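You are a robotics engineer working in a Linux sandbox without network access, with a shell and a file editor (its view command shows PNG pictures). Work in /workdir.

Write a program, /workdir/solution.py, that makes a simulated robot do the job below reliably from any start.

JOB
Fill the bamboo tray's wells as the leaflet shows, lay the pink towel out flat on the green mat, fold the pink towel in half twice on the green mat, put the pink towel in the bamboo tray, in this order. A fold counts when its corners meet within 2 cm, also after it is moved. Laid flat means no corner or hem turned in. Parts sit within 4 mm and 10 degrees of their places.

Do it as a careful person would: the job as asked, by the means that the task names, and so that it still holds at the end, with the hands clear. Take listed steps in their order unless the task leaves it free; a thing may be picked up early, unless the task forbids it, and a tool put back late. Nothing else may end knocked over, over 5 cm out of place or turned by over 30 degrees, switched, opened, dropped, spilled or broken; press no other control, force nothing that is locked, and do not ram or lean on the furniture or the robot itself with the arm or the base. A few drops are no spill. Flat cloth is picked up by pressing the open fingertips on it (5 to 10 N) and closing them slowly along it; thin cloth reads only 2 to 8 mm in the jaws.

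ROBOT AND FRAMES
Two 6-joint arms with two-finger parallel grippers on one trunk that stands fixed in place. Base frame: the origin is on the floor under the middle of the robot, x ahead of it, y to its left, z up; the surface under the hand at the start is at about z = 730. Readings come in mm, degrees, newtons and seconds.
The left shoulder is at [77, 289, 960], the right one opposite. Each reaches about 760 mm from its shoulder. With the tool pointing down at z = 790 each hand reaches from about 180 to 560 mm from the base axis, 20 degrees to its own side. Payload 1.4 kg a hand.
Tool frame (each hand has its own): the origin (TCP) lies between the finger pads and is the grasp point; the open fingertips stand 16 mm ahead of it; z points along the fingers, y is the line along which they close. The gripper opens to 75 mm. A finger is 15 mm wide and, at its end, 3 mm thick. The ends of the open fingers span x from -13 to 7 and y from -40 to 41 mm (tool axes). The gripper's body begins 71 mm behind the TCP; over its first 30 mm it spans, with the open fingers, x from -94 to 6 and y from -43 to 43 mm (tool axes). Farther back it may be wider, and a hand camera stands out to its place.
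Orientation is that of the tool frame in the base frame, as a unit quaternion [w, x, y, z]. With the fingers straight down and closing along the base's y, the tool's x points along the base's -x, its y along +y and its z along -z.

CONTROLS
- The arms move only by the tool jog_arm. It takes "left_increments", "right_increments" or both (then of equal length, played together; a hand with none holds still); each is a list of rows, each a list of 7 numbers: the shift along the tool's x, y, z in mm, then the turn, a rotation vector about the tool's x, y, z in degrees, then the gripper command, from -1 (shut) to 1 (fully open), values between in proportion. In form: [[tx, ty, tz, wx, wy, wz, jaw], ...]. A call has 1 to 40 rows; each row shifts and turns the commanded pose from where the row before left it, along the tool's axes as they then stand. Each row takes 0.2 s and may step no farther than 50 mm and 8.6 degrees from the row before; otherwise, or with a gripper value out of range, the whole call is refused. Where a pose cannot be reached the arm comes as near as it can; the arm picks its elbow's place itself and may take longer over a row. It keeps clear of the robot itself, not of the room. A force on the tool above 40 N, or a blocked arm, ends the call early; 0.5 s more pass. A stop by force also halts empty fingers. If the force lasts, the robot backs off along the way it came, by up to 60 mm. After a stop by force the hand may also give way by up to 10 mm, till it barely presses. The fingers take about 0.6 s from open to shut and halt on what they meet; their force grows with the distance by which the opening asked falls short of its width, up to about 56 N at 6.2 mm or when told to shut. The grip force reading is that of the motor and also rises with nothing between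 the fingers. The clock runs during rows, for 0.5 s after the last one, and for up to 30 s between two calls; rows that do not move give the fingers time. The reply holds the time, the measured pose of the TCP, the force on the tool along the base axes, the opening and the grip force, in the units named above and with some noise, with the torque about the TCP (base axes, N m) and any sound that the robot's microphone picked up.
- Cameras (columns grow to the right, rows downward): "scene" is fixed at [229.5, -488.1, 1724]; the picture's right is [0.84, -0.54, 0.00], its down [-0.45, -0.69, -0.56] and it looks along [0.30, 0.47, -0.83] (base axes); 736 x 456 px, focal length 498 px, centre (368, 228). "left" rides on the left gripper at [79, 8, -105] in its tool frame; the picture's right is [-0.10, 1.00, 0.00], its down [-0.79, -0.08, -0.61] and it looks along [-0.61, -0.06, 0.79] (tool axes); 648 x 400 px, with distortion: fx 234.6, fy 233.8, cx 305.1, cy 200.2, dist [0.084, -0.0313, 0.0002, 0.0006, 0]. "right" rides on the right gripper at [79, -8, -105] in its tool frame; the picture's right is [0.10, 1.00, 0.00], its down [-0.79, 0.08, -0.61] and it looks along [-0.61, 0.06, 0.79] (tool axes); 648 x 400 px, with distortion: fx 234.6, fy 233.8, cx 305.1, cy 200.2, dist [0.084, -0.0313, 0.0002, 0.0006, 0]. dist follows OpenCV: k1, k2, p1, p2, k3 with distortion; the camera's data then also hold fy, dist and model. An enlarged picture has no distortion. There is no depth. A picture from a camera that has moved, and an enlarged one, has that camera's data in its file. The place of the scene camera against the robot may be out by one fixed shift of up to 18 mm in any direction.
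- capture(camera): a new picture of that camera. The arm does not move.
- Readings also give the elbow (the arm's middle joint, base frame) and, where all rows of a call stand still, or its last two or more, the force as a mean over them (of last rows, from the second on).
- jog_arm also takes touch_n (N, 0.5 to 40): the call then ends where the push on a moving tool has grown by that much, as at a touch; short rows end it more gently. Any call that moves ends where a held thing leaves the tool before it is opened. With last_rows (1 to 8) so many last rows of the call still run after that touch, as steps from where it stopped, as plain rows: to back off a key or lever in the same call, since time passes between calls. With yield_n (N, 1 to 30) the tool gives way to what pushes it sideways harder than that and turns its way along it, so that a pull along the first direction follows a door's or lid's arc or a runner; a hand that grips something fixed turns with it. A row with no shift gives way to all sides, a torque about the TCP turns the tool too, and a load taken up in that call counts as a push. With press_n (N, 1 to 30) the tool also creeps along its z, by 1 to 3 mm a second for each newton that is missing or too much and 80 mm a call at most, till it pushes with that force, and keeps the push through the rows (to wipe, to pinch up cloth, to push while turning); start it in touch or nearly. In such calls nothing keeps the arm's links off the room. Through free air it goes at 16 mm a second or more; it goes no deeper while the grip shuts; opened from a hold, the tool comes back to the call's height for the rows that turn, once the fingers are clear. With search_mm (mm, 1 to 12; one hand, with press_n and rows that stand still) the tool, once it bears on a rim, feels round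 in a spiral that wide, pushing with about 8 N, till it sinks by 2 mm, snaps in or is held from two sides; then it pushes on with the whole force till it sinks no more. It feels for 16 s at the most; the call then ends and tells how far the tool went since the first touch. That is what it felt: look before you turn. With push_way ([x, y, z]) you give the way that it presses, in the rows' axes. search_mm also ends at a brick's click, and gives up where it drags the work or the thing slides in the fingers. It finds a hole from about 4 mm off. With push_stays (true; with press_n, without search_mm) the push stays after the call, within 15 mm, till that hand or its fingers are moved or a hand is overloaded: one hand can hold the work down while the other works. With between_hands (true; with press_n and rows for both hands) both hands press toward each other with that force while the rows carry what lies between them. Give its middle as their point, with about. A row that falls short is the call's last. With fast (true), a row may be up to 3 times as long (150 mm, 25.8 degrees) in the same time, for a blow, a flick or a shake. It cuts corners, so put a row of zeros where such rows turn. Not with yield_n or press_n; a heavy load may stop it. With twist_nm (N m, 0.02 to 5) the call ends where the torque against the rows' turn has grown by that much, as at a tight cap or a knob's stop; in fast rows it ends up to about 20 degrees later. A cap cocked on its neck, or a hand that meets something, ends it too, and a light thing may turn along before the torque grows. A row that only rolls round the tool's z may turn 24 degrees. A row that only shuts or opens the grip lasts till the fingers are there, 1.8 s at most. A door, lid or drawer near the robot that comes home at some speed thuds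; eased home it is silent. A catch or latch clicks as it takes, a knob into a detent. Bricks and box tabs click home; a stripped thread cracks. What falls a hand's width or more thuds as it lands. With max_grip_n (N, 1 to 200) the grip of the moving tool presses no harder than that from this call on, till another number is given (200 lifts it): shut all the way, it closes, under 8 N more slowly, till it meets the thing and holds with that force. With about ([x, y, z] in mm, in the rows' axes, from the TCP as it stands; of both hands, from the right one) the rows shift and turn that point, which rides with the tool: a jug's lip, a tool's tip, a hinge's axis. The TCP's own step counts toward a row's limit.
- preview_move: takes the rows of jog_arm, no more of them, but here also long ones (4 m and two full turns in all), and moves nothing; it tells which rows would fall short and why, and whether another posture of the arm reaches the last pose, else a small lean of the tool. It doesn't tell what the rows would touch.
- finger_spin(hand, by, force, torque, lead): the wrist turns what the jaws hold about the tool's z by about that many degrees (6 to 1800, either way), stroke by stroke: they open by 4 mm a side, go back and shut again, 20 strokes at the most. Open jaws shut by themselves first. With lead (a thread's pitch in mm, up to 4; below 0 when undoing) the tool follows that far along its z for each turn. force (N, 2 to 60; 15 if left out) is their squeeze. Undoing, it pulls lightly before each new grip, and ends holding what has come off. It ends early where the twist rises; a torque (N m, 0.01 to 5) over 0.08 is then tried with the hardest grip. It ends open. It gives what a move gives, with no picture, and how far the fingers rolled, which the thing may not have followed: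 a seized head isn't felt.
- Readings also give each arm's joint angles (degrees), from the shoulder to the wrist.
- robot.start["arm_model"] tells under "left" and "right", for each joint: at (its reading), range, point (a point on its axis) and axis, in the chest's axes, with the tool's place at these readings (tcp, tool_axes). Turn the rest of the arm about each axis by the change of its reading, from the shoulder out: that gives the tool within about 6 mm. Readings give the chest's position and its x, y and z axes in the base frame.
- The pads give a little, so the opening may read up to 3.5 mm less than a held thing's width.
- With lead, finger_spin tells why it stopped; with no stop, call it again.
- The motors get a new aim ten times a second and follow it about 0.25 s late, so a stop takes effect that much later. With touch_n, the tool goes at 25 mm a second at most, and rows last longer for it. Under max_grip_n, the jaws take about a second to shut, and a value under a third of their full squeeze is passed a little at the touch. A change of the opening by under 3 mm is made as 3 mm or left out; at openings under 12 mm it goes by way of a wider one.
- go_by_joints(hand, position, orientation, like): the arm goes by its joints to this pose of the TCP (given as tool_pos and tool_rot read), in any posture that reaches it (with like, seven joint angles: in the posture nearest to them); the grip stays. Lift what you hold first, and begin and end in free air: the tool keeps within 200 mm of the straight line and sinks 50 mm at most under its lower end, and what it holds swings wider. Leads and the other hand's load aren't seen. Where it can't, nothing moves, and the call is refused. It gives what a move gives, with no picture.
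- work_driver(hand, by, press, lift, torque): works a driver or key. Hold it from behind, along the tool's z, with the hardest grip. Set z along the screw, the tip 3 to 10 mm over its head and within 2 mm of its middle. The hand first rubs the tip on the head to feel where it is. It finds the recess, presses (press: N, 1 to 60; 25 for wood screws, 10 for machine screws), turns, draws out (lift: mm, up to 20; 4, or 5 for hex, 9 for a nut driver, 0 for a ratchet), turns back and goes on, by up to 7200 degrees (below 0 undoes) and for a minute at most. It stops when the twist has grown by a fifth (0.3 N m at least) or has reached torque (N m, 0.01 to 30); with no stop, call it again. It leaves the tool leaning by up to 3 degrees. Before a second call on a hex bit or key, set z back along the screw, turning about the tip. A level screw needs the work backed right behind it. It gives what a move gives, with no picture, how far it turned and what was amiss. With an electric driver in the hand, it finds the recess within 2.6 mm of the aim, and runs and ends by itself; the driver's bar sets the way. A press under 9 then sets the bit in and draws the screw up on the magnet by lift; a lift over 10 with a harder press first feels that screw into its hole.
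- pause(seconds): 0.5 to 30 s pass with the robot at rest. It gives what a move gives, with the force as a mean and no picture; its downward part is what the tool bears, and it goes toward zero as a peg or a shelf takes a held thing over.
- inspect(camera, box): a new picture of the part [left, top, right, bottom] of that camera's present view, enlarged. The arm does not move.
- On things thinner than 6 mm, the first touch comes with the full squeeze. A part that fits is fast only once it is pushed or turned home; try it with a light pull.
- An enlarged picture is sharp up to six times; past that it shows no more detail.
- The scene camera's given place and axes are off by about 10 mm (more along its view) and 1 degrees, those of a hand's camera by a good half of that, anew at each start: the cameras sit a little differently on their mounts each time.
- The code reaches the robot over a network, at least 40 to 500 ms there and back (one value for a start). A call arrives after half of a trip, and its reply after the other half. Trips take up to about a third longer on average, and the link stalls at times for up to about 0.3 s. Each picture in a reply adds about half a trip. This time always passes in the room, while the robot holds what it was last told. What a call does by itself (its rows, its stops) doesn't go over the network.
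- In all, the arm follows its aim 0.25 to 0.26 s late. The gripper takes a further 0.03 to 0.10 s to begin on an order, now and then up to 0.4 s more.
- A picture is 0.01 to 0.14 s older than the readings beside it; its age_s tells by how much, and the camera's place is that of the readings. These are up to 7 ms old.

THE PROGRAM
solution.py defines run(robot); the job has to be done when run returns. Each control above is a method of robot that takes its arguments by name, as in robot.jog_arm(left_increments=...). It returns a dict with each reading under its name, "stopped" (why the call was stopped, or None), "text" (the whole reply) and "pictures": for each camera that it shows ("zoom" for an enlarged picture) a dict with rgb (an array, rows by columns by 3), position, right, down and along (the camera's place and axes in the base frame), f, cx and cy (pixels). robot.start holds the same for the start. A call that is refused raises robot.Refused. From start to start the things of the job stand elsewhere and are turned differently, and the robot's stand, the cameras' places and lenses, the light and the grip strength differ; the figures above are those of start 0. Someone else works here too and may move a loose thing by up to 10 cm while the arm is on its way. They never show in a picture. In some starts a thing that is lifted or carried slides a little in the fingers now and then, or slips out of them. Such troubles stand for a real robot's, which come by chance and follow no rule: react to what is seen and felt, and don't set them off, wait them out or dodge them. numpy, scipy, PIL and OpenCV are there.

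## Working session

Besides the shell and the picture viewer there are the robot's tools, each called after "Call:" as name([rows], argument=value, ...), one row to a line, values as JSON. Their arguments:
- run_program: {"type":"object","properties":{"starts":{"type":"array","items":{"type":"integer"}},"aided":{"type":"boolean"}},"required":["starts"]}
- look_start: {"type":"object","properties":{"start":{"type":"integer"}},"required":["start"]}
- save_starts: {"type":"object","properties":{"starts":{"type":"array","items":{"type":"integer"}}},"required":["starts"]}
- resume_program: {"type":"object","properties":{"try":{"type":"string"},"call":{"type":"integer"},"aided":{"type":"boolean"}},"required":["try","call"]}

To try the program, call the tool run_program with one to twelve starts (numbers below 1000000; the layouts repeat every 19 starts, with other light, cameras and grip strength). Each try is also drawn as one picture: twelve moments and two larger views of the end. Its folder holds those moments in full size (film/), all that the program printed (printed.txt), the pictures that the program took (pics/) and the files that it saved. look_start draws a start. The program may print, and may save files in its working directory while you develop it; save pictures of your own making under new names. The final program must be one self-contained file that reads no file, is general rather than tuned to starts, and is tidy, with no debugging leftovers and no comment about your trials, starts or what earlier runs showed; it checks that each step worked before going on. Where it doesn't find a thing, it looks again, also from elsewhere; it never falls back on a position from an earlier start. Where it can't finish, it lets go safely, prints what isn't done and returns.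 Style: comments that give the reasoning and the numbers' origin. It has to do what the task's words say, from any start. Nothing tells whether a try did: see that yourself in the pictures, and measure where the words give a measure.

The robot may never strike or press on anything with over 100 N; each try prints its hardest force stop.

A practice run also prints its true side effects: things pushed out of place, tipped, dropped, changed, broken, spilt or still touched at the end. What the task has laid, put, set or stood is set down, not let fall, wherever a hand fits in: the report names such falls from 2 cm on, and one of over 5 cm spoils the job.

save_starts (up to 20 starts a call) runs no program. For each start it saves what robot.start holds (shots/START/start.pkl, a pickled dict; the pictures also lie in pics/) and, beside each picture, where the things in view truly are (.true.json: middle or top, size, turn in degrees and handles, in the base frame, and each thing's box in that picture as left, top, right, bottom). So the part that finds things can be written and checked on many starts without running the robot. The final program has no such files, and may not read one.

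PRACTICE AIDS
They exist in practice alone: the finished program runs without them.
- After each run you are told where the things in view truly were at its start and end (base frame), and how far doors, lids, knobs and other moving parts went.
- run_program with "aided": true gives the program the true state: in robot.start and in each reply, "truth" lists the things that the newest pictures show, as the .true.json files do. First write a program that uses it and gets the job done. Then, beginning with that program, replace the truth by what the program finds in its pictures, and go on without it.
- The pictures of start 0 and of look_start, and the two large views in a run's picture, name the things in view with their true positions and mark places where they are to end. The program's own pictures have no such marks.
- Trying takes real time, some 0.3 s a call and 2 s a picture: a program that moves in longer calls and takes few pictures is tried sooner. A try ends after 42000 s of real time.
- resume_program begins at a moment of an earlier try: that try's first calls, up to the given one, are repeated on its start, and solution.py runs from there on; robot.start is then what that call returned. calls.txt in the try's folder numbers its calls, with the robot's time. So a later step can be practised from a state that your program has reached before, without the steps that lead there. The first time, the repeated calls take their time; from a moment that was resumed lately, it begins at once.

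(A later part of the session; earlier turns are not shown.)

```bash
cd /workdir && sed -n 420,709p p6_cloth.py
```

```text
    def _fetch(self, cloth, work):
        """Where no corner can be got at, as in the tray, the towel is taken by any point that is
        at least 15 mm inside its outline."""
        rig, middle, outline = self.rig, cloth.outline.mean(0), np.float32(cloth.outline[:, :2])
        points = [middle] + [middle + part * (edge - middle) for edge in cloth.outline[::30] for part in (0.4, 0.8)]
        plan = min((plan_pinch(rig, hand, point, bearing(point - ARM_BASE[hand]), 60)
                    for point in points for hand in HANDS if not near_other(hand, point)
                    and cv2.pointPolygonTest(outline, point[:2].tolist(), True) > 15),
                   key=lambda plan: plan.cost + self._doubt(plan), default=None)
        if plan is None or plan.cost == math.inf:
            raise Trouble("no hand can reach the towel")
        note("FETCH", plan.hand, plan.point)  # DEV
        rig.travel({other(plan.hand): rest_pose(other(plan.hand))})
        if pinch(rig, cloth, plan._replace(point=plan.point + 3 * LAYER * Z), 34, 7, 200):
            lay_anew(rig, plan.hand, middle, work)
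        else:
            self.missed.append(plan.point)


# ---------------------------------------------------------------------------------------------
# Folding it and putting it away
# ---------------------------------------------------------------------------------------------

def fold_along(rig, cloth, sheet, work):
    """The first fold. Each hand pinches the middle of a short hem; lifted, the halves hang side by
    side, and they are laid down away from the robot. False if the hands cannot reach the hems."""
    def middle(picture, point):
        """An error here counts twice in the fold, so the hem is measured again from close by."""
        ends = [hem_seen(picture, rig.calibration.mat, point, side * sheet.across, 8) for side in (1, -1)]
        note("HEM", [end and (end[0] - point) @ sheet.across for end in ends])  # DEV
        whole = all(ends) and abs(length(ends[0][0] - ends[1][0]) - TOWEL_SHORT) < 16
        return (ends[0][0] + ends[1][0]) / 2 if whole else point, 0

    # A hand stands square to its hem unless it cannot reach that way.
    plans = [min((plan_pinch(rig, hand, end - 14 * SIDE[hand] * sheet.along, bearing(-SIDE[hand] * sheet.along), leeway)
                  for leeway in (0, 10, 20)), key=lambda plan: plan.cost == math.inf)
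             for hand, end in zip(HANDS, sheet.corners.mean(1)[::-1])]
    if max(plan.cost for plan in plans) == math.inf:
        return False
    rig.travel({"right": rest_pose("right")})
    if all(pinch(rig, cloth, plan, 50, 8, 260, middle) for plan in plans):
        span = length((tip_of(rig, "left") - tip_of(rig, "right"))[:2])

        def way(*stages):
            return {hand: [(to_base(work, (u, SIDE[hand] * span / 2, MAT_Z + z)),
                            leaning(attitude(work[2] - 90 * SIDE[hand]), -toward(work[2]), lean))
                           for u, z, lean in stages] for hand in HANDS}

        # The hems graze the mat at first, so that they trail instead of curling under. The top
        # layer is on the inside of the bend at the jaws and gains 9 mm there; leaning lessens that.
        if (raise_cloth(rig, HANDS, 40) and raise_cloth(rig, HANDS, 160)
                and bring(rig, way((-22, 153, 30)), 110, rest=3)
                and dev_hang(rig)  # DEV
                and bring(rig, way((-7, 132, 30), (64, 102, 30), (106, 61, 30), (132, 37, 30), (150, 17, 32)), 110, rest=1)):
            dev_f1(rig, "down")  # DEV
            let_go(rig, HANDS, 40)
    return True


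# The pinch for the second fold: its distance from the strip's end and from its open side, and the
# opening. Seven millimetres farther in, the flap beyond the jaws would be too heavy to unroll when
# it is let go; with six less of opening, the lower layer would often stay behind.
FLAP_INSET, FLAP_SIDE, FLAP_OPENING = 31, 60, 54


def fold_across(rig, cloth, strip):
    """The second fold. The left hand pinches a ridge across both layers at the strip's right end
    and turns that end over onto the left one. False if it cannot reach."""
    def inside(corner, hem, inset):
        return corner + FLAP_SIDE * hem + inset * np.cross(Z, hem)

    def aim(picture, point):
        corner, hem = corner_seen(picture, mat, strip.corners[0, 0] + point - plan.point, -strip.along, hems[0])
        note("AIM", (inside(corner, hem, FLAP_INSET) - point) @ np.stack([strip.along, strip.across]).T, wrap(bearing(hem) - bearing(hems[0])))  # DEV
        return inside(corner, hem, FLAP_INSET), wrap(bearing(hem) - bearing(hems[0]))

    # The strip is a little bowed, so each end is reckoned from its own hem.
    mat, hems = rig.calibration.mat, unit(strip.corners[:, 1] - strip.corners[:, 0])
    plan = plan_pinch(rig, "left", inside(strip.corners[0, 0], hems[0], FLAP_INSET), bearing(hems[0]))
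    if plan.cost == math.inf:
        return False
    rig.travel({"right": rest_pose("right")})
    if not pinch(rig, cloth, plan, FLAP_OPENING, 10, 200, aim):
        return True
    start, axes = at_height(tip_of(rig, "left"), MAT_Z), rig.pose("left")[1]

    def way(corner, hem, *stages):
        """Let go, the ridge and the flap beyond it unroll: by 58 mm if 369 mm of the strip lie between
        the jaws and its left end, and by the more, the less there is. The farther the hand leans
        over, the less the two layers part; 55 degrees is all that the gripper's body allows."""
        spare = np.clip(369 - (corner - start) @ strip.along, -10, 15)
        goal = inside(corner, hem, -58 - 0.7 * spare) - (3.5 + 0.25 * spare) * hem
        note("SPARE", spare)  # DEV
        return [(start + part * (goal - start) + z * Z,
                 leaning(attitude(bearing(heading), pitch), np.cross(heading, Z), lean))
                for part, z, pitch, lean in stages for heading in [(1 - part) * -axes[:, 0] + part * hem]]

    # Two layers read 6 mm or more in the jaws, and one 4 mm; then the end is put back.
    if not (bring(rig, {"left": [(start + 12 * strip.along + 35 * Z, axes)]}, 70) and rig.width["left"] > 5):
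        note("BACK", rig.width["left"])  # DEV
        carry(rig, {"left": [(start - 5 * strip.along + 15 * Z, axes)]}, 90)
        return True
    # The pinch drags the strip by 10 to 25 mm, so its left end is measured again half way, with the
    # camera tipped back toward it. Once the flap lies on the strip, a pull would move the whole packet.
    corner = strip.corners[1, 0] + start - plan.point - 15 * strip.along
    if bring(rig, {"left": way(corner, hems[1], (0.2, 88, 0, 0), (0.58, 108, -12, 0))}, 100, rest=2):
        guess = corner  # DEV
        corner, hem = corner_seen(rig.look("left"), mat, corner, strip.along, hems[1])
        dev_end(rig, strip, guess, corner, wrap(bearing(hem) - bearing(hems[1])))  # DEV
        if bring(rig, {"left": way(corner, hem, (0.75, 82, 0, 50), (0.9, 52, 0, 55), (0.99, 36, 0, 55))}, 100, rest=1):
            dev_look(rig, "low", strip.along)  # DEV
            if bring(rig, {"left": way(corner, hem, (1, 23, 0, 55))}, 40, rest=1):
                let_go(rig, ["left"])
                dev_look(rig, "unrolled", strip.along)  # DEV
    return True


def unfold(rig, cloth, packet, work):
    """Undoes both folds as far as one hand can, be the packet on the mat or in the tray. It takes
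    the top layer alone by its hem, lifts it till the towel hangs, and lays it down leftward. That
    leaves a long hem on top. False if neither hand can."""
    # Both fingertips bear on the top layer even if it is 2 cm short.
    point = packet.corners[1, 0] + 70 * packet.across - 40 * packet.along
    plan = min((plan_pinch(rig, hand, point, bearing(packet.across) + half, 20)
                for hand in HANDS for half in (0, 180) if not near_other(hand, point)),
               key=lambda plan: plan.cost + 25 * (plan.hand == "right") + 25 * (
                   plan.cost < math.inf and plan.axes[:, 0] @ packet.across > 0))
    if plan.cost == math.inf:
        return False
    hand = plan.hand
    rig.travel({other(hand): rest_pose(other(hand))})
    for opening in (30, 35, 28, 42):
        if pinch(rig, cloth, plan._replace(point=at_height(point, cloth.z)), opening, 7, 200) and rig.width[hand] < 5.5:
            break
        release(rig)
    else:
        return False
    note("UNDO w", rig.width[hand], hand)  # DEV
    lay_anew(rig, hand, packet.corners[0].mean(0), work)
    return True


# The packet is pinched this far off its middle, toward the side with the four corners; any farther
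# from the jaws, the lowest of them would droop and be turned under when it is laid down.
OFF_MIDDLE = 13


def plan_packet(rig, hems, along):
    """The packet is taken by its four hems, which keeps its corners together; by its crease it
    would fan open. One fingertip bears on top of it and the other, by a lean of 12 degrees, on the
    mat 5 mm before the hems. Gives the pinch, and the headings of the packet, hems first, as it
    lies and as it is to lie in the tray; they count on from each other the way the wrist can turn."""
    point, tray, options = hems - 32 * along + OFF_MIDDLE * np.cross(Z, along), rig.calibration.tray, []
    for side, end in itertools.product((90, -90), (90, -90)):
        plans, headings = [], []
        for at, angle in ((point, bearing(along)), (to_base(tray, (0, -26, 0)), tray[2] + end)):
            plans.append(plan_pinch(rig, "right", at, angle + side, lean=-12 * toward(angle)))
            radial = bearing(at - ARM_BASE["right"])
            headings.append(radial + wrap(angle + side - radial) - side)
        # The crease, which is let down first, had better hang at the end away from the parts.
        options.append((plans[0].cost + min(plans[1].cost, 60) / 2 + 20 * (end < 0), plans[0], side, *headings))
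    return min(options, key=lambda option: option[0])[1:]


def slide_packet(rig, packet, work):
    """The left hand presses its open fingertips on the packet and slides it within the right hand's
    reach, turning it till its hems face that arm. Cloth clings to cloth more than to the mat, so the
    layers move as one, except that the top one gives way toward the crease. So the packet never
    goes crease first: it goes sideways from the table's edge, turns, and only then goes right."""
    turned = wrap(-135 - bearing(packet.along))
    for y in range(130, 300, 15):
        way = vec(work[0] + 150, y, MAT_Z) - packet.middle
        stages = [(packet.middle + way * (ramp(part, 0, 0.4), ramp(part, 0.4, 1), 0), part * turned)
                  for part in np.linspace(0, 1, 6)]
        if tray_gap(rig, np.vstack([circle(place, 130, 16)[:, 0] for place, _ in stages])) > 5:
            break

    def poses(heading, z):
        return [tip_pose(place + z * Z, attitude(heading + angle)) for place, angle in stages]

    heading = max(range(-180, 180, 15), key=lambda h: min(rig.room("left", *pose) for pose in poses(h, 15)))
    rig.travel({"left": poses(heading, HOVER)[0], "right": rest_pose("right")}, {"left": FULL_OPENING})
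    rig.move({"left": poses(heading, 4 * LAYER + 10)[:1]}, 120)
    press_down(rig, "left", 3, [FULL_OPENING] * 8)
    note("SLIDE", stages[-1], heading, tip_of(rig, "left"))  # DEV
    rig.move({"left": poses(heading, tip_of(rig, "left")[2] - MAT_Z)[1:]}, 130, press_n=3)
    note("SLID", tip_of(rig, "left"), rig.reply["left_ft_force"])  # DEV
    rig.shift({"left": 90 * Z}, 120)
    return stages[-1][0], turn(Z * turned) @ packet.along


def carry_packet(rig, cloth, packet, plan, side, first, last):
    """Lifts the packet till it hangs clear of the parts, and lays it into the tray crease first."""
    def stage(crease, heading, ahead, z):
        """Hanging, the packet swings its crease under the jaws and a little beyond."""
        aside = OFF_MIDDLE * (1.3 * ahead / 155 - 0.3)
        return (at_height(crease + ahead * toward(heading) + aside * toward(heading + 90), MAT_Z + z),
                leaning(attitude(heading + side), -toward(heading), 12))

    # Four layers in a ridge read 11 to 13 mm; with less, the lowest has been left behind.
    rig.travel({"left": rest_pose("left")})
    dev_quad("before", packet.along)  # DEV
    if not (pinch(rig, cloth, plan, 74, 8, 200) and rig.width["right"] > 9 and raise_cloth(rig, ["right"], 35)):
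        return packet.middle, packet.along
    # The middle of the tray's floor is at v = -26. The fingertips end 155 mm from the crease.
    goal = to_base(rig.calibration.tray, (0, -26, MAT_Z))
    start, end = packet.corners[0].mean(0), goal - 106 * toward(last)
    way = [stage(start, first, 140, 90), stage(start, first, 90, 155), stage(start, first, 50, 215)]
    way += [stage(start + part * (end - start), first + part * (last - first), 50 * (1 - part), 240)
            for part in (0.2, 0.4, 0.6, 0.8, 1)]
    if (bring(rig, {"right": way}, 130, rest=3)
            and bring(rig, {"right": [stage(end, last, ahead, z) for ahead, z in
                                      ((10, 175), (40, 140), (85, 105), (133, 60), (155, 27))]}, 100, rest=1)):
        note("W", rig.width["right"])  # DEV
        let_go(rig, ["right"], 54)
        dev_look(rig, "free", toward(last), "right")  # DEV
    return goal, toward(last)


def in_tray(rig, cloth):
    u, v, _ = from_base(rig.calibration.tray, cloth.outline).T
    note("INTRAY", u.min(), u.max(), v.min(), v.max())  # DEV
    return max(abs(u).max() - TRAY_HALF[0], -v.min() - TRAY_HALF[1], v.max() - RACK_FROM_V - 10) < 20


def put_away(rig, cloth, packet, work):
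    """Takes the packet into the tray, or else within reach of the hand that can. Gives where its
    middle is then, and the way from its crease to its hems."""
    plan, *headings = plan_packet(rig, packet.corners[1].mean(0), packet.along)
    note("PUT", plan.cost, *headings)  # DEV
    if plan.cost > 20:
        return slide_packet(rig, packet, work)
    return carry_packet(rig, cloth, packet, plan, *headings)


MOST_APART = 19  # the job's 2 cm, less what the measure may be out
MOST_MOVES = 60
MOST_MOVES = 24  # DEV


def fold_towel(rig, expected):
    """Lays the towel out, folds it twice and puts it in the tray; gives how far apart its corners
    are there. It is looked at after every move, and its outline tells whether to go on, to try that
    move again, or to undo the folds and begin anew."""
    # Bounds of the long and the short sides and of a corner's gap after each step. A fold that is
    # 2 cm off makes the outline 1 cm larger. The loose ones tell a poor fold from a heap.
    shapes = (((390, 430), (258, 290), 13), ((385, 430), (122, 158), 18), ((185, 240), (122, 175), 30))
    loose_packet = (160, 270), (100, 200), 50
    done, folds, way = 0, 0, Y  # steps that have worked; folds made, well or poorly
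    spreader = Spreader(rig)
    for hand in HANDS:  # told only to shut, the jaws often halt on the ridge with a fifth of that
        rig.grip({hand: FULL_OPENING}, max_grip_n=50)
    for moves_left in range(MOST_MOVES, 0, -1):
        cloth = see_towel(rig, expected, 2**folds)
        sheet, work = Sheet(cloth, way), work_frame(rig)
        dev_sheet(rig, done, cloth, sheet)  # DEV
        hurry = moves_left < 10  # starting anew takes up to ten moves
        hurry = hurry and MOST_MOVES > 40  # DEV
        if done == 3:
            view_tray(rig)
        if done == 3 and tray_gap(rig, [sheet.middle]) == 0:
            apart = corners_apart(rig, sheet, TRAY_FLOOR_Z)
            if in_tray(rig, cloth) and (apart < MOST_APART or hurry):
                return apart
            done = 0
        elif (done < 3 and sheet.measures(*shapes[done])
              and (done < 2 or hurry or corners_apart(rig, sheet, MAT_Z) < MOST_APART)):
            if done == 0: note("FLAT")  # DEV
            done, spreader = done + 1, Spreader(rig)
        elif done and not sheet.measures(*shapes[done - 1]):
            done = 0
        expected, way = footprint(work), Y
        try:
            if done == 3:
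                middle, way = put_away(rig, cloth, sheet, work)
                expected = circle(middle, 130, 12)[:, 0]
            elif done == 2 and fold_across(rig, cloth, sheet):
                folds, expected = 2, circle(sheet.middle + 100 * sheet.along, 130, 12)[:, 0]
            elif done == 1 and fold_along(rig, cloth, sheet, work):
                folds, expected = 1, expected[:28] + 25 * toward(work[2])
            elif folds and sheet.measures(*loose_packet) and unfold(rig, cloth, sheet, work):
                done, folds, expected = 0, 1, expected[:28]
            else:
                spreader.move(cloth, work, folds == 1)
                done = folds = 0
        except Trouble as trouble:
            print(f"A move was broken off ({trouble}); the next look shows what has come of it.")
            note("TROUBLE", trouble)  # DEV
        release(rig)
    raise Trouble("the towel does not come to lie as it should")
```

```bash
cd /workdir && cat p5_towel.py && cat exp_full.py | head -40 && cat exphead.py
```

```text
# ---------------------------------------------------------------------------------------------
# Seeing the towel
# ---------------------------------------------------------------------------------------------

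TOWEL_LONG, TOWEL_SHORT = 418.0, 276.0  # measured on the towel lying flat
LAYER = 6.0  # what each layer adds to the folded towel's height

Tip = collections.namedtuple("Tip", "index point inward angle blunt sides square")


def glares(rgb):
    return (rgb[..., 0] > 240) & (rgb[..., 2] >= rgb[..., 1])


def shows_towel(rgb):
    return (is_pink(rgb) > 0.3) | glares(rgb)


def sort_cloth(picture, points, mat):
    """Masks of the points that show the towel's pink, bare ground, glare on the mat (which only
    the towel is bright enough for), and anything at all."""
    view = picture.colours(points) * ~behind_beam(points, picture.place)[..., None]
    u, v, _ = from_base(mat, points).transpose(2, 0, 1)
    glare = glares(view) & (in_box(u, v, MAT_HALF[0] - 15, MAT_HALF[1] - 15) > 0)
    pale = ndimage.binary_erosion((is_pale(view) > 0.7) & (is_pink(view) < 0.1) & ~glare,
                                  iterations=2)  # blurred edges are pale too, but thin
    bare = (is_mat(view) > 0.6) | (is_wood(view) > 0.8) | pale
    return np.array([is_pink(view) > 0.3, bare, glare, view.max(-1) > 8])


def hem_seen(picture, mat, point, outward, spread):
    """Where a picture from close by shows the towel to end `outward` of a point on it, and which
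    way is truly outward there. A line is fitted to its edge over `spread` mm to either side; where
    that edge is hidden, the result is None."""
    sideways, aside, steps = np.cross(Z, outward), np.linspace(-spread, spread, 15), np.arange(0, 170, 0.5)
    points = at_height(point, MAT_Z + LAYER - 1) + aside[:, None, None] * sideways + steps[:, None] * outward
    pink, bare, glare, seen = sort_cloth(picture, points, mat)
    cloth, beyond = (ndimage.binary_opening(mask, np.ones((1, 5))) for mask in (pink | glare, bare))
    ends = (steps * (cloth & (beyond.cumsum(1) == 0))).max(1)
    # What follows the edge may be too shadowed to tell, but it must not be the hand itself.
    clear = (ends > 0) & (seen & (abs(steps - ends[:, None] - 6) < 3)).any(1)
    if clear.sum() < 8:
        return None
    slope, distance = stats.theilslopes(ends[clear], aside[clear], method="joint")[:2]
    return point + distance * outward, unit(outward - slope * sideways)


def corner_seen(picture, mat, corner, outward, hem):
    """Measures a corner that is known to about a centimetre. Its hem runs the way `hem` and faces
    `outward`. Gives the corner and that way anew, or as they were if an edge is hidden."""
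    end = hem_seen(picture, mat, corner - 20 * outward + 45 * hem, outward, 32)
    side = hem_seen(picture, mat, corner - 20 * outward + 28 * hem, -hem, 8)
    if end is None or side is None or end[1] @ outward < 0.95:
        return corner, hem
    hem = unit(hem - (hem @ end[1]) * end[1])
    return end[0] + (side[0] - end[0]) @ hem * hem, hem


def evenly(line, step):
    """A closed line, smoothed a little and with its points `step` apart."""
    line = ndimage.gaussian_filter1d(line, 1.0, axis=0, mode="wrap")
    line = np.vstack([line, line[:1]])
    along = np.r_[0, np.cumsum(length(np.diff(line, axis=0)))]
    return np.stack([np.interp(np.arange(0, along[-1], step), along, k) for k in line.T], 1)


class Cloth:
    """The towel's footprint at the height z: what some picture shows pink and none shows bare,
    so that several views carve away what a heap's height adds to each."""

    def __init__(self, pictures, mat, z):
        plan = Plan(mat[:2] - (350, 490), mat[:2] + (350, 490), 2)
        points = plan.points(z)
        pink, bare, glare, seen = np.any([sort_cloth(p, points, mat) for p in pictures], 0)
        labels, count = ndimage.label(ndimage.binary_opening((pink | glare) & ~bare, np.ones((3, 3))))
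        self.area, self.z, self.mat = 0.0, z, mat.copy()
        if not count:
            return
        mask = labels == 1 + np.argmax(ndimage.sum(pink, labels, range(1, count + 1)))
        mask = ndimage.binary_fill_holes(ndimage.binary_closing(mask, np.ones((3, 3))))
        contour = max(cv2.findContours(np.uint8(mask), cv2.RETR_EXTERNAL, cv2.CHAIN_APPROX_NONE)[0],
                      key=len)[:, 0]
        self.area = mask.sum() * plan.cell**2
        self.whole = (ndimage.binary_dilation(mask, iterations=3) & ~mask & ~seen).sum() < 12
        self.outline = evenly(points[contour[:, 1], contour[:, 0]], 2.0)

    def tips(self):
        """Where the outline comes to a point, judged over 30 mm to either side. `blunt` is the
        angle over 10 mm: about 110 degrees for a true corner, and more for a rounded fold."""
        line = self.outline
        before, after, *close = (unit(np.roll(line, k, 0) - line) for k in (15, -15, 5, -5))
        inward = unit(before + after)
        angle, blunt = (np.degrees(np.arccos(np.clip((a * b).sum(1), -1, 1)))
                        for a, b in ((before, after), close))
        blunt = ndimage.minimum_filter1d(blunt, 5, mode="wrap")
        winding = np.cross(line, np.roll(line, -1, 0))[:, 2].sum()
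        angle[np.cross(after, before)[:, 2] * winding < 0] = 180  # a notch is no tip
        sharpest = (angle == ndimage.minimum_filter1d(angle, 21, mode="wrap")) & (angle < 140)
        tips = []
        for k in np.flatnonzero(sharpest):
            # A corner that lies out has two straight hems, 80 mm long at least, at a right angle.
            hems = [line.take(k + way * np.arange(5, 41), 0, mode="wrap") for way in (-1, 1)]
            sides = [unit(hem[-1] - hem[0]) for hem in hems]
            bow = max(abs(np.cross(hem - hem[0], side)[:, 2]).max() for hem, side in zip(hems, sides))
            square = ramp(abs(sides[0] @ sides[1]), 0.4, 0.15) * ramp(bow, 8, 3)
            tips.append(Tip(k, line[k], inward[k], angle[k], blunt[k], sides, square))
        return tips

    def shift_seen(self, picture, point, radius, expected=0 * Z):
        """How far off a picture from close by shows the outline around a point to be, the nearest
        parts counting most; None if no shift within 25 mm of the expected one makes it fit."""
        plan, most = Plan(point[:2] - radius, point[:2] + radius + 0.5, 1), 25
        pink, bare, _, _ = sort_cloth(picture, plan.points(self.z), self.mat)
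        votes = (1.0 * pink - bare) / (1 + (2.5 * length(plan.xy - point[:2]) / radius) ** 4)
        inside = np.full(np.array(votes.shape) + 2 * most, -1, np.float32)
        cv2.fillPoly(inside, [np.int32(((self.outline + expected)[:, :2] - plan.low + most)[:, ::-1].round())], 1)
        misfit = (abs(votes).sum() - cv2.matchTemplate(inside, np.float32(votes), cv2.TM_CCORR)) / 2
        shifts = most - np.indices(misfit.shape).transpose(1, 2, 0)
        best = np.unravel_index(np.argmin(misfit + min(4, radius / 20) * length(shifts)), misfit.shape)
        note("shift", shifts[best], misfit[best] / radius, abs(votes).sum() / radius**2)  # DEV
        fits = misfit[best] < 14 * radius and abs(shifts[best]).max() < most
        return vec(*shifts[best], 0) + expected if fits else None


class Sheet:
    """The four sides that fit a Cloth's outline best; dragging bows a hem by a centimetre, so
    long sides are parabolas. `along` is the direction of the longer two that is nearest to a given
    way; `across` points to the right of it. corners[a][b] is at the end -along (a = 0) or +along
    (a = 1), and on the side -across or +across."""

    def __init__(self, cloth, way):
        _, (first, second), angle = cv2.minAreaRect(np.float32(cloth.outline[:, :2]))
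        along = toward(angle + 90 * (second > first))
        along *= 1 if along @ way > 0 else -1
        axes = np.stack([along, np.cross(along, Z)])
        local = cloth.outline @ axes.T
        low, high = local.min(0), local.max(0)
        local, half = (local - (low + high) / 2), (high - low) / 2
        nearest = np.argmin(half - abs(local), 1)
        sides, self.waviness = {}, 0.0
        for k, side in itertools.product((0, 1), (0, 1)):
            some = local[(nearest == k) & ((local[:, k] > 0) == side) & (abs(local[:, 1 - k]) < half[1 - k] - 20)]
            sides[k, side] = np.poly1d(np.polyfit(some[:, 1 - k], some[:, k], 1 + (half[1 - k] > 120))
                                       if len(some) > 10 else 0)
            self.waviness = max([self.waviness, *abs(sides[k, side](some[:, 1 - k]) - some[:, k])])
        self.corners = np.zeros((2, 2, 3))
        for a, b in itertools.product((0, 1), (0, 1)):
            meet = vec(0, 0)
            for k in (0, 1) * 3:
                meet[k] = np.clip(sides[k, (a, b)[k]](meet[1 - k]), -half[k] - 30, half[k] + 30)
            self.corners[a, b] = ((low + high) / 2 + meet) @ axes + MAT_Z * Z
        self.middle = self.corners.mean((0, 1))
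        self.lengths = length(self.corners[1] - self.corners[0])
        self.widths = length(self.corners[:, 1] - self.corners[:, 0])
        self.along = unit((self.corners[1] - self.corners[0]).sum(0))
        self.across = np.cross(self.along, Z)
        # A corner that is turned in leaves a gap between the outline and where its sides meet.
        self.gaps = length((cloth.outline[:, None, None] - self.corners)[..., :2]).min(0)

    def measures(self, lengths, widths, gap):
        """Whether both long and both short sides lie within these bounds and no corner is missing."""
        return (all(lengths[0] < side < lengths[1] for side in self.lengths)
                and all(widths[0] < side < widths[1] for side in self.widths)
                and max(self.gaps.max(), self.waviness) < gap)


def long_hems(cloth):
    """Pairs of tips, the left one first, by how likely they are the ends of a long hem: about as
    far apart as that hem is long, with the outline running straight from one to the other, and
    best of all square corners whose sides point at each other. A likely pair scores over -50."""
    def likelihood(pair):
        way = pair[0].point - pair[1].point
        first, last = sorted(tip.index for tip in pair)
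        aside = np.roll(abs(np.cross(cloth.outline - pair[0].point, unit(way))[:, 2]), -first)
        bow = min(aside[:last - first].max(), aside[last - first:].max())
        score = -max(0.7 * (TOWEL_LONG - 10 - length(way)), 2.5 * (length(way) - TOWEL_LONG - 10), 0)
        score -= 1.5 * max(bow - 20, 0)
        for tip in pair:
            aligned = max(abs(side @ unit(way)) for side in tip.sides)
            score += 40 * tip.square * ramp(aligned, 0.85, 0.97) - max(tip.angle - 100, 0) / 2
        return score

    pairs = itertools.combinations(sorted(cloth.tips(), key=lambda tip: -tip.point[1]), 2)
    return sorted(((likelihood(pair), *pair) for pair in pairs), key=lambda entry: -entry[0])


def see_towel(rig, expected, layers=1):
    """Looks at the towel where it is expected, from at least two sides and until all of its
    outline has been seen. If it is not there, the whole mat is searched."""
    mat, pictures = rig.calibration.mat, []
    thirds = [to_base(mat, [(u - 60, v + dv, MAT_Z) for u in (-200, 0, 150) for dv in (-150, 150)])
              for v in (250, -250, 0)]
    for looks_left in range(6, -1, -1):
        pictures.append(look_over(rig, expected, pictures))
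        cloth = Cloth(pictures, rig.calibration.mat, MAT_Z + min(layers * LAYER - 1, 16))
        if cloth.area > 0.08 * TOWEL_LONG * TOWEL_SHORT:
            expected = cloth.outline[::15]
            heaped = layers == 1 and cloth.area < 0.4 * TOWEL_LONG * TOWEL_SHORT
            if (cloth.whole and len(pictures) >= 2 + heaped) or not looks_left:
                keep("cloth", pictures[-1], outline=cloth.outline, tips=[tuple(t)[1:] for t in cloth.tips()], area=cloth.area)  # DEV
                return cloth
        elif thirds:
            expected = thirds.pop(0)
    raise Trouble("the towel cannot be found")


def find_top_corner(picture, points, cell):
    """The corner of a packet's top layer, among a grid of points whose rows and columns run out
    toward its two hemmed sides. It is the innermost point from which a sharp edge runs back along
    both for 16 mm. None if there is none."""
    rgb = picture.colours(points)
    light = np.log(rgb[..., 1] + 10)  # glare leaves green unsaturated the longest
    cloth = (shows_towel(cv2.GaussianBlur(rgb, (0, 0), 1))
             & ndimage.binary_erosion(rgb.max(-1) > 1, iterations=8, border_value=1))
    if not cloth.any():
        return None
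    arms, back = [], np.arange(round(16 / cell))
    for image, inside in ((light, cloth), (light.T, cloth.T)):
        # A shadow's edge is as steep blurred as it is unblurred, and so drops out of the difference.
        step = np.subtract(*(ndimage.gaussian_filter(image, (blur, 3), (1, 0)) for blur in (1.2, 3)))
        # A point votes fully where its step is three standard deviations of the weave's mottle.
        votes = np.clip(step / (4.5 * np.median(abs(step[inside])) + 1e-6), -1, 1) * np.roll(inside, 4, 0)
        lines = np.zeros((17, 2 * len(back) + 1, 2 * len(back) + 1))
        for line, slope in zip(lines, np.linspace(-0.3, 0.3, len(lines))):
            line[len(back) + np.int32(np.round(slope * back)), len(back) - back] = 1 / len(back)
        arms.append(np.max([abs(cv2.filter2D(votes, -1, line, borderType=cv2.BORDER_CONSTANT))
                            for line in lines], 0))
    found = np.minimum(arms[0], arms[1].T) > 0.8
    if not found.any():
        return None
    innermost = points[found][np.argmin(np.add(*np.nonzero(found)))]
    return points[found][length(points[found] - innermost) < 4.5].mean(0)


def corners_apart(rig, packet, floor):
    """How far apart the corners of the towel are that lies folded twice on this floor, to about
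    1.5 mm. The top layer goes the longest way round the folds, so its corner is the innermost; the
    others are where the outline comes to a point. Seen from a little outside, the hems stand out."""
    outward = unit(packet.along - packet.across)
    middle = at_height(packet.corners[1, 0] - 8 * outward, floor + 4 * LAYER)
    out, aside = np.mgrid[-56:28:0.4, -56:28:0.4]
    points = middle + out[..., None] * packet.along - aside[..., None] * packet.across
    for away, up in ((30, 220), (50, 190), (0, 250), (75, 215)):
        whole = look_from(rig, middle + away * outward + up * Z, middle - 10 * outward)
        if whole is None:
            continue
        picture = rig.close_up(whole, points[::len(points) - 1, ::len(points) - 1].reshape(4, 3), 3)
        _KEPT[-1].update(tag="zT", along=packet.along, floor=floor, corner=middle)  # DEV
        top = find_top_corner(picture, points, 0.4)
        if top is None:
            continue
        # The layers that stick out lie about two layers lower.
        beside, beyond = np.mgrid[-34:34:0.4, -25:50:0.25]
        rays = top - 2 * LAYER * Z + beside[..., None] * np.cross(outward, Z) + beyond[..., None] * outward
        cloth = ndimage.binary_opening(shows_towel(cv2.GaussianBlur(picture.colours(rays), (0, 0), 1.5)),
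                                       np.ones((3, 3)))
        labels = ndimage.label(cloth)[0]
        ends = ((labels == labels[len(labels) // 2, 40]) * np.arange(labels.shape[1])).max(1)
        tips = signal.find_peaks(0.25 * ends, prominence=1)[0]
        corners = np.vstack([top, rays[tips, ends[tips]]])[:, :2]
        apart = length(corners[:, None] - corners).max()
        note("GAP", apart, "true", dev_true_gap(), away, whole.hand)  # DEV
        # The layers' thickness alone parts the corners by more; here the top one must be turned back.
        if apart > 8.5:
            return apart
    return math.inf
MOST_MOVES=28
import random
_ca,_un,_st=corners_apart,unfold,see_towel
_N=[0,0]
def see_towel(*a):
    _N[0]+=1; return _st(*a)
def corners_apart(rig,packet,floor):
    a=_ca(rig,packet,floor)
    if floor>MAT_Z+1 and a<MOST_APART:
        note('DONE',_N[0],a,dev_true_gap()); print('DONE at move',_N[0],'gate',round(a,1),'true',dev_true_gap()); _N[1]=1
        if _N[0]<MOST_MOVES-8: return 30
    return a
def unfold(rig,cloth,packet,work):
    if _N[1] and _N[0]>MOST_MOVES-6: raise SystemError('enough')
    if _N[1] and tray_gap(rig,[packet.middle])==0 and random.SystemRandom().random()<0.35: return False
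    return _un(rig,cloth,packet,work)


# ---------------------------------------------------------------------------------------------
# The job
# ---------------------------------------------------------------------------------------------

def run(robot):
    rig = Rig(robot)
    rig = make_rig(robot)  # DEV
    left_to_do = "the wells are not all filled, and the towel is not folded and in the tray"
    try:
        pictures = survey(rig)
        heap = Cloth(pictures, rig.calibration.mat, MAT_Z + LAYER)
        fill_wells(rig)
        left_to_do = "the towel is not folded and in the tray"
        rig.standing = [(0, WELL_V, 100, 20)]
        apart = fold_towel(rig, heap.outline[::15] if heap.area
                           else circle(at_height(heap.mat, MAT_Z), 200, 12)[:, 0])
        print("The job is done." if apart <= 20 else
              f"Not done: the towel is in the tray, but its corners are {apart:.0f} mm apart.")
    except (Trouble, robot.Refused) as trouble:
        note(_tb.format_exc())  # DEV
        print(f"Not done: {left_to_do} ({trouble}).")
    try:
def corners(): return truth('pink towel','own_corners')
def tw(tag):
    if not _D['truth']: return
    C=corners(); note('TOWEL',tag,C.round().astype(int).tolist(),truth('pink towel','lies_open'),'top',truth('pink towel','top_z'),'sides',[int(length(C[i]-C[(i+1)%4])) for i in range(4)],[int(length(C[i]-C[i+2])) for i in range(2)])
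def shot(rig,tag,P=None,rad=330):
    scene(rig,tag,corners().mean(0) if P is None else P,rad); tw(tag)
def ccal(rig): return to_base(rig.calibration.mat,corners()-at_height(truth('green mat','top'),0))
def own(rig,hand,tag): keep(tag,rig.snap(hand,(145,50,465,250)))
def park(rig,h): rig.travel({h:mirrored(h,(330,300,1230),0,45,0)})
NAMES=['base coat bottle','colour coat bottle','gloss coat bottle','nail oil bottle','sanding block']
USE_TRUTH=[False]
def dev_in_tray(rig,name):
    """true place of a thing, carried over to the calibration's frame by way of the tray"""
    T=truth('bamboo tray'); tp=vec(T[0],T[1],float(truth('bamboo tray','yaw')))
    for t in _D['truth']:
        if t['name']=='bamboo tray' and 'centre' in t: tp[2]=t['yaw']
    return to_base(rig.calibration.tray,from_base(tp,truth(name)))
def dev_spots(rig,spots,first=0):
    if not _D['truth'] or any(truth(n) is None for n in NAMES): return spots
    tr=[dev_in_tray(rig,n)-37*Z for n in NAMES[first:first+len(spots)]]
    note('SPOTERR',[((f-t)[:2].round().astype(int).tolist(),round(float(s),2)) for (f,s),t in zip(spots,tr)])
    return [(at_height(t,ground_at(rig.calibration.tray,t)),1) for t in tr] if USE_TRUTH[0] else spots
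def dev_held(rig,held,tag,number=None,look=False):
    f=held.foot(); s=''; t=''
    if number is not None: s=(f-well_of(rig.calibration,number))@turn(Z*rig.calibration.tray[2])
    if look and _D['truth']:
        n=NAMES[PARTS.index(held.part)]
        t=('true centre-model',(dev_in_tray(rig,n)-37*Z-f)@rig.pose(held.hand)[1],'tilt',truth(n,'tilt'))
    note('HELD',tag,'w',rig.width[held.hand],held.foot_in_tool if tag=='gripped' else s,'F',rig.reply.get(held.hand+'_ft_force'),*t)
def variant(**d):
    L=open('/workdir/queue.txt').read().strip().split('\n'); open('/workdir/queue.txt','w').write('\n'.join(L[1:]))
    v=eval('dict('+L[0]+')'); note('VAR',v); d.update(v); return type('V',(),d)
def old(rig): rig.calibration.empty_wells=set(range(5)); rig.standing=[(0,0,*TRAY_HALF)]
def quad(tag,ref=0,order=(0,3,2,1),way=Y):
    """corners from bottom to top: (along way, across, height)"""
    C=corners(); s=np.cross(way,Z); P=C[:,:2]; mx=max(length(P[i]-P[j]) for i in range(4) for j in range(4))
    note('Q',tag,*[(int(round((C[k]-C[ref])@way)),int(round((C[k]-C[ref])@s)),int(C[k][2]-730)) for k in order],'max',int(round(mx)),'ref',C[ref][:2].round())
def dev_quad(tag,way):
    if not _D['truth']: return
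    C=corners(); o=np.argsort(C[:,2]); s=np.cross(way,Z); P=C[:,:2]; mx=max(length(P[i]-P[j]) for i in range(4) for j in range(4))
    note('Q',tag,*[(int(round((C[k]-C[o[0]])@way)),int(round((C[k]-C[o[0]])@s)),int(C[k][2]-730)) for k in o],'max',int(round(mx)))
def dev_pinch(rig,hand,tag,p):
    s=''
    if tag=="shut": keep(tag,rig.snap(hand),tip=tip_of(rig,hand),width=rig.width[hand])
    if _D['truth'] and tag!='above':
        C=ccal(rig); t=tip_of(rig,hand); A=rig.pose(hand)[1]; h=unit(at_height(-A[:,0],0))
        for k in np.argsort(length(C-t))[:2]:
            if length(C[k]-t)<170: s+=f' c{k}'+str(vec((C[k]-t)@h,(C[k]-t)@np.cross(Z,h),C[k][2]-730).round())
    if tag!='above': note('PINCH',hand,tag,tip_of(rig,hand)-p,'w',rig.width[hand],s)
def dev_hang(rig):
    for hand in HANDS:
        keep('hang',rig.snap(hand),tip=tip_of(rig,hand),width=rig.width[hand])
    if not _D['truth']: return True
    for hand in HANDS:
        C=ccal(rig); t=tip_of(rig,hand)
        note('HANG',hand,*[f'c{k}'+str((C[k]-t).round())+f' {length(C[k]-t):.0f}' for k in np.argsort(length(C-t))[:2]])
    return True
def dev_sheet(rig,done,cloth,sh):
    note('SHEET',done,'area',int(cloth.area/1000),'L',sh.lengths.round(),'W',sh.widths.round(),'gaps',sh.gaps.ravel().round(),'wav',round(float(sh.waviness),1),'mid',sh.middle[:2].round(),'dir',round(bearing(sh.along)))
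    if not _D['truth']: return
    tw('seen'); C=corners()
    if done==1:
        for k in np.argsort(C[:,2])[:4]:
            j=min((j for j in range(4) if j!=k),key=lambda j:length(C[j]-C[k]))
            if (C[j][2],j)>(C[k][2],k): note('F1',round(float((C[j]-C[k])@sh.along)),round(float((C[j]-C[k])@sh.across)))
    if done>=2: dev_quad('seen',sh.along)
def dev_look(rig,tag,along,hand='left'):
    if _D['truth']: keep(tag,rig.snap(hand),tip=tip_of(rig,hand),width=rig.width[hand]); dev_quad(tag,along)
def dev_end(rig,strip,guess,seen,swing):
    if not _D['truth']: return
    C=ccal(rig); A=np.stack([strip.along,strip.across]).T; _KEPT[-1].update(tag='end',tip=tip_of(rig,'left'),width=rig.width['left'])
    note('END','drag',(strip.corners[1,0]-seen)@strip.along,'w',rig.width['left'],'seen-guess',(seen-guess)@A,'swing',swing,'true-seen',[((C[k]-seen)@A).round() for k in np.argsort(C[:,2])[:2]])
def qpinch(rig,hand,point,axes,opening,force):
    rig.travel({hand: tip_pose(point + 60 * Z, axes)}, {hand: opening})
    above = tip_pose(point + (18 + 10 * abs(axes[2, 0]) + opening / 2 * abs(axes[2, 1])) * Z, axes)
    rig.move({hand: [above]}, 120, {hand: opening}); rig.settle({hand: above}, within=1.5, tries=2)
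    for _ in range(4):
        before = tip_of(rig, hand)[2]
        press_down(rig, hand, force, [opening] * 8)
        if tip_of(rig, hand)[2] > before - 1.5 or tip_of(rig, hand)[2] < MAT_Z + 2: break
    openings = np.linspace(opening, 0, 9)[1:]
    while len(openings) and not press_down(rig, hand, force, openings):
        openings = openings[1:][openings[1:] < rig.width[hand] - 2]
def dev_regrip(rig,hand,force):
    g=lambda:(rig.width[hand],rig.reply[hand+'_gripper_force'])
    if rig.width[hand]<1 or g()[1]>30: return
    a=g(); rig.grip({hand:0},max_grip_n=45); b=g(); c=None
    if b[1]<30:
        rig.grip({hand:0},max_grip_n=200); press_down(rig,hand,force,[14,0,0]); c=g()
    note('REGRIP',a,b,c)
def dev_fold(rig,tag):
    if not _D['truth']: return True
    C=ccal(rig); s=''
    for h in HANDS:
        t=tip_of(rig,h); ks=[k for k in range(4) if (C[k][1]>C[:,1].mean())==(h=='left')]
        if tag=='hang': _D[h]=sorted(ks,key=lambda k:length(C[k]-t))
        a,b=_D[h]; s+=f' | {h[0]} w{rig.width[h]} '+(f'held{(C[a]-t).round()} ' if tag in('hang','down') else '')+(f'top-bot {(C[a]-C[b])[:2].round()} z{C[a][2]-730:.0f},{C[b][2]-730:.0f}' if tag in('down','free') else f'low{(C[b]-730*Z).round()}')
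    note('FOLD',tag,s)
    if hasattr(rig,'scene0') and tag in _D.get('show',()): scene(rig,tag,at_height(C.mean(0),780),300)
    return True
def dev_below(rig,below):
    if _D['truth']: note('BELOW',*[None if below[h] is None else (below[h]-ccal(rig)[_D[h][1]]).round() for h in HANDS])
def dev_span(rig,tag):
    note('SPAN',tag,length(tip_of(rig,'left')-tip_of(rig,'right')),*[(rig.width[h],rig.reply[h+'_gripper_force'],rig.reply[h+'_ft_force'][1]) for h in HANDS]); tw(tag); return True
def dev_f1(rig,tag):
    note('LEAN',*[round(float(np.degrees(np.arcsin(-rig.pose(h)[1][0,2])))) for h in HANDS])

def dev_true_gap():
    if not _D['truth']: return None
    P=corners()[:,:2]; return max(length(a-b) for a in P for b in P)
def last_cloth(run,call,rig):
    K=_pk.load(open(f'/workdir/runs/{run}/kept.pkl','rb')); d=[k for k in K if k['tag']=='cloth' and k['n']<=call][-1]
    c=Cloth.__new__(Cloth); c.outline=d['outline']; c.area=d['area']; c.z=d['outline'][0,2]; c.mat=rig.calibration.mat.copy(); return c
def layers(): 
    if 'order' not in _D: _D['order']=np.argsort(corners()[:,2])
    return _D['order']
def lq(tag,way):
    C=corners(); o=layers(); s=np.cross(way,Z); P=C[:,:2]; mx=max(length(P[i]-P[j]) for i in range(4) for j in range(4))
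    note('Q',tag,*[(int(round((C[k]-C[o[0]])@way)),int(round((C[k]-C[o[0]])@s)),int(C[k][2]-730)) for k in o],'max',int(round(mx)))

import random as _rnd
_R=_rnd.SystemRandom(); FORCE=[1]
```

```bash
cd /workdir && cat t100.py && python3 t100.py 2>&1 | tail -70 | cut -c1-170
```

```text
import re,glob,numpy as np,pickle
rows=[]
for f in sorted(sum((glob.glob(f'runs/{r}_*/log.txt') for r in('104','105','106','108','109')),[])):
    L=open(f).read().split('\n')
    for i,l in enumerate(L):
        m=re.search(r'^#(\d+) .*SHEET 0 area (\d+) L \[(.*?)\] W \[(.*?)\] gaps \[(.*?)\] wav ([\d.]+)',l)
        if not m or int(m[2])<105: continue
        t=re.search(r'\]\] ([\d.]+) top ([\d.]+) sides \[(.*?)\] \[(.*?)\]',L[i+1])
        if not t: continue
        flat=any('FLAT' in x for x in L[i:i+4]); F=[]
        if flat:
            for x in L[i+1:]:
                if ' F1 ' in x: F.append(tuple(map(int,x.split()[-2:])))
                if len(F)==2 or 'SHEET 0' in x: break
        g=lambda s:np.array(s.replace(',',' ').split(),float)
        rows.append(dict(run=f.split('/')[1],n=int(m[1]),area=int(m[2]),L=g(m[3]),W=g(m[4]),gap=g(m[5]).max(),wav=float(m[6]),open=float(t[1]),top=float(t[2])-730,sides=np.sort(g(t[3])),flat=flat,F=F))
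pickle.dump(rows,open('flats.pkl','wb'))
A=[r for r in rows if r['flat']]
print(len(rows),len(A))
for r in sorted(A,key=lambda r:(r['open'],-r['top'])):
    bad=max([np.hypot(*x) for x in r['F']],default=0)
    if r['open']<0.985 or r['top']>16 or bad>17: print(r['run'][:3]+r['run'][9:],r['n'],r['area'],r['L'],r['W'],r['gap'],r['wav'],'|',r['open'],r['top'],r['sides'],r['F'])
G=[r for r in A if r['open']>=0.985 and r['top']<=16]
for k,fn in dict(area=lambda r:r['area'],Lmin=lambda r:r['L'].min(),Lsum=lambda r:r['L'].sum(),Wmin=lambda r:r['W'].min(),gap=lambda r:r['gap'],wav=lambda r:r['wav']).items():
    print(k,len(G),np.percentile([fn(r) for r in G],[0,2,5,10,25,50,75,90,95,100]))
193 137
109153 738 111 [407. 404.] [264. 277.] 6.0 3.1 | 0.95 29.0 [263. 272. 375. 402.] [(-4, 25), (-3, -8)]
109156 460 112 [417. 393.] [272. 278.] 13.0 8.2 | 0.95 24.0 [267. 271. 379. 415.] [(1, -9), (5, -10)]
109148 258 108 [401. 399.] [269. 272.] 8.0 8.4 | 0.95 20.0 [268. 268. 397. 403.] [(3, -5), (9, -7)]
108137 230 110 [416. 394.] [271. 274.] 10.0 11.0 | 0.95 10.0 [269. 269. 386. 417.] [(-5, 11), (4, -7)]
109157 224 112 [415. 393.] [273. 279.] 11.0 8.7 | 0.96 26.0 [271. 272. 384. 417.] [(3, -7), (6, -5)]
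109147 640 112 [403. 400.] [261. 278.] 7.0 10.1 | 0.96 25.0 [242. 274. 399. 412.] [(1, -9), (32, 25)]
109156 627 113 [407. 420.] [267. 267.] 10.0 7.7 | 0.96 21.0 [232. 270. 402. 404.] [(6, -7), (1, -9)]
108141 106 113 [415. 421.] [261. 262.] 10.0 12.8 | 0.96 19.0 [236. 261. 404. 407.] []
109143 398 111 [416. 400.] [274. 273.] 10.0 5.5 | 0.96 14.0 [263. 264. 391. 414.] [(3, -8), (5, -3)]
108141 135 111 [395. 419.] [270. 275.] 7.0 2.2 | 0.96 13.0 [269. 272. 389. 417.] [(2, 22), (-3, -9)]
106102 232 112 [403. 408.] [278. 275.] 13.0 6.4 | 0.97 20.0 [253. 275. 392. 400.] [(-1, -7), (-1, -7)]
109147 812 114 [400. 418.] [272. 269.] 4.0 11.9 | 0.97 20.0 [252. 273. 393. 419.] [(-27, 15), (1, -6)]
10467 382 113 [409. 409.] [282. 269.] 9.0 5.5 | 0.97 15.0 [266. 276. 399. 416.] [(5, -9), (8, -11)]
10697 316 113 [404. 420.] [270. 272.] 5.0 2.7 | 0.97 13.0 [272. 272. 391. 418.] [(0, -11), (4, -8)]
108140 187 113 [400. 421.] [276. 275.] 6.0 2.7 | 0.97 12.0 [273. 275. 393. 417.] [(1, -6), (2, -10)]
10469 624 111 [417. 406.] [266. 269.] 10.0 4.9 | 0.97 11.0 [266. 266. 403. 417.] [(2, -14), (0, -7)]
108133 253 112 [402. 417.] [270. 268.] 7.0 3.0 | 0.97 11.0 [270. 270. 393. 416.] [(0, -8), (-2, -10)]
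108139 103 113 [402. 415.] [278. 272.] 8.0 3.8 | 0.97 11.0 [272. 274. 393. 417.] [(-1, -17), (4, -10)]
109158 687 113 [403. 419.] [269. 273.] 6.0 3.8 | 0.97 11.0 [271. 275. 395. 418.] [(-1, -11), (4, -13)]
109159 465 112 [398. 417.] [272. 271.] 10.0 2.9 | 0.97 11.0 [271. 272. 386. 417.] [(-2, -13), (4, -9)]
10465 291 112 [399. 420.] [271. 278.] 7.0 3.2 | 0.97 10.0 [271. 272. 392. 417.] [(-14, 17), (-15, 41)]
109156 520 115 [404. 421.] [276. 269.] 6.0 2.8 | 0.97 10.0 [271. 271. 394. 418.] [(-1, -11), (2, -4)]
109160 763 112 [399. 420.] [278. 274.] 8.0 3.3 | 0.97 10.0 [270. 273. 390. 417.] [(-1, -12), (-4, -15)]
109152 549 112 [413. 404.] [271. 268.] 7.0 5.2 | 0.97 9.0 [265. 273. 397. 415.] [(0, -8), (3, -3)]
10582 808 112 [401. 417.] [273. 276.] 6.0 2.8 | 0.97 8.0 [271. 273. 396. 416.] [(1, -23), (0, -10)]
10587 535 113 [404. 420.] [277. 276.] 8.0 3.1 | 0.97 8.0 [271. 273. 396. 417.] [(3, -13), (2, -10)]
10584 222 114 [413. 397.] [276. 279.] 7.0 5.9 | 0.98 23.0 [257. 274. 369. 416.] []
109158 252 111 [391. 415.] [267. 265.] 4.0 10.5 | 0.98 22.0 [270. 271. 378. 417.] [(0, -12), (3, -6)]
108124 75 115 [409. 394.] [276. 281.] 7.0 5.5 | 0.98 18.0 [266. 277. 391. 414.] [(6, -6), (8, -7)]
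109152 379 112 [406. 404.] [271. 286.] 11.0 7.2 | 0.98 16.0 [272. 276. 404. 406.] [(2, -8), (1, -9)]
10596 500 113 [410. 412.] [261. 275.] 7.0 7.0 | 0.98 15.0 [271. 273. 398. 412.] [(-1, -13), (6, -10)]
10584 561 114 [407. 420.] [278. 267.] 6.0 2.8 | 0.98 13.0 [269. 276. 400. 418.] [(4, -7), (1, -10)]
106100 218 111 [398. 423.] [274. 271.] 10.0 4.3 | 0.98 13.0 [268. 274. 390. 418.] [(0, -9), (7, -2)]
109156 974 114 [407. 422.] [271. 275.] 7.0 3.1 | 0.98 13.0 [271. 273. 391. 419.] [(4, -10), (-3, -13)]
10470 450 116 [418. 411.] [276. 278.] 7.0 2.3 | 0.98 12.0 [273. 275. 405. 414.] [(1, -9), (7, -4)]
10465 618 112 [400. 421.] [268. 270.] 7.0 2.7 | 0.98 11.0 [271. 271. 391. 417.] [(2, -5), (-3, -15)]
10475 446 115 [404. 419.] [270. 279.] 5.0 2.7 | 0.98 11.0 [273. 273. 396. 417.] [(-1, -5), (5, -7)]
10578 297 113 [403. 417.] [271. 272.] 7.0 2.6 | 0.98 11.0 [271. 273. 395. 415.] [(2, -11), (1, -12)]
10585 400 114 [420. 406.] [277. 272.] 8.0 3.4 | 0.98 11.0 [265. 273. 403. 414.] [(0, -9), (3, -6)]
10587 695 114 [416. 402.] [273. 279.] 8.0 4.0 | 0.98 11.0 [270. 274. 395. 417.] [(1, -5), (5, -9)]
10588 463 113 [418. 401.] [268. 274.] 7.0 2.7 | 0.98 11.0 [267. 271. 394. 416.] [(2, -10), (-1, -6)]
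108133 102 112 [401. 417.] [274. 274.] 9.0 3.1 | 0.98 11.0 [272. 273. 391. 417.] [(-3, -13), (1, -7)]
109158 385 113 [404. 417.] [278. 270.] 6.0 2.8 | 0.98 11.0 [272. 273. 397. 415.] [(1, -4), (1, -13)]
10471 280 113 [411. 417.] [268. 276.] 8.0 2.6 | 0.98 10.0 [270. 273. 405. 416.] [(4, -10), (4, -5)]
10580 257 113 [418. 401.] [277. 277.] 6.0 3.0 | 0.98 10.0 [274. 274. 399. 418.] [(1, -12), (3, -9)]
10587 368 114 [405. 419.] [266. 275.] 4.0 6.2 | 0.98 10.0 [271. 272. 397. 416.] [(1, -5), (5, -17)]
109145 561 113 [412. 420.] [268. 275.] 10.0 3.7 | 0.98 10.0 [271. 271. 398. 417.] [(0, -4), (4, -8)]
109157 558 114 [406. 424.] [274. 271.] 7.0 3.4 | 0.98 10.0 [269. 271. 398. 417.] [(0, -3), (-3, -9)]
10464 477 113 [407. 419.] [273. 270.] 7.0 1.8 | 0.98 9.0 [272. 273. 394. 417.] [(0, 18), (3, -14)]
106100 105 113 [411. 410.] [275. 277.] 12.0 8.7 | 0.98 9.0 [260. 269. 398. 402.] [(-2, 16), (2, -6)]
106107 80 114 [414. 410.] [279. 272.] 11.0 5.3 | 0.98 9.0 [268. 271. 404. 416.] [(-3, -11), (3, -4)]
108140 76 115 [419. 406.] [279. 275.] 9.0 3.3 | 0.98 9.0 [268. 270. 401. 415.] [(2, -7), (6, -6)]
109157 853 115 [419. 405.] [279. 280.] 8.0 2.6 | 0.98 9.0 [273. 275. 396. 416.] [(-2, -6), (2, -3)]
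10477 440 113 [406. 419.] [265. 270.] 6.0 5.9 | 0.99 14.0 [270. 273. 397. 417.] [(-7, -26), (-1, -8)]
10596 613 114 [409. 420.] [270. 269.] 6.0 3.0 | 0.99 11.0 [268. 271. 399. 417.] [(5, -6), (-1, -18)]
10596 227 117 [415. 418.] [276. 280.] 10.0 3.4 | 1.0 9.0 [271. 273. 412. 414.] [(-5, 18), (2, -12)]
area 84 [112. 112. 113. 113. 114. 115. 115. 116. 116. 117.]
Lmin 84 [400.   402.   403.   405.   406.   409.   411.25 413.7  415.   417.  ]
Lsum 84 [812.   815.66 818.   819.3  823.   826.   830.   834.   835.   838.  ]
Wmin 84 [261.   264.66 267.15 269.3  272.   275.   277.   278.   278.85 280.  ]
gap 84 [ 3.    4.66  5.    6.    6.    8.    9.   10.   11.   12.  ]
wav 84 [1.7   1.866 2.1   2.2   2.8   3.25  4.025 5.14  5.57  9.   ]
```

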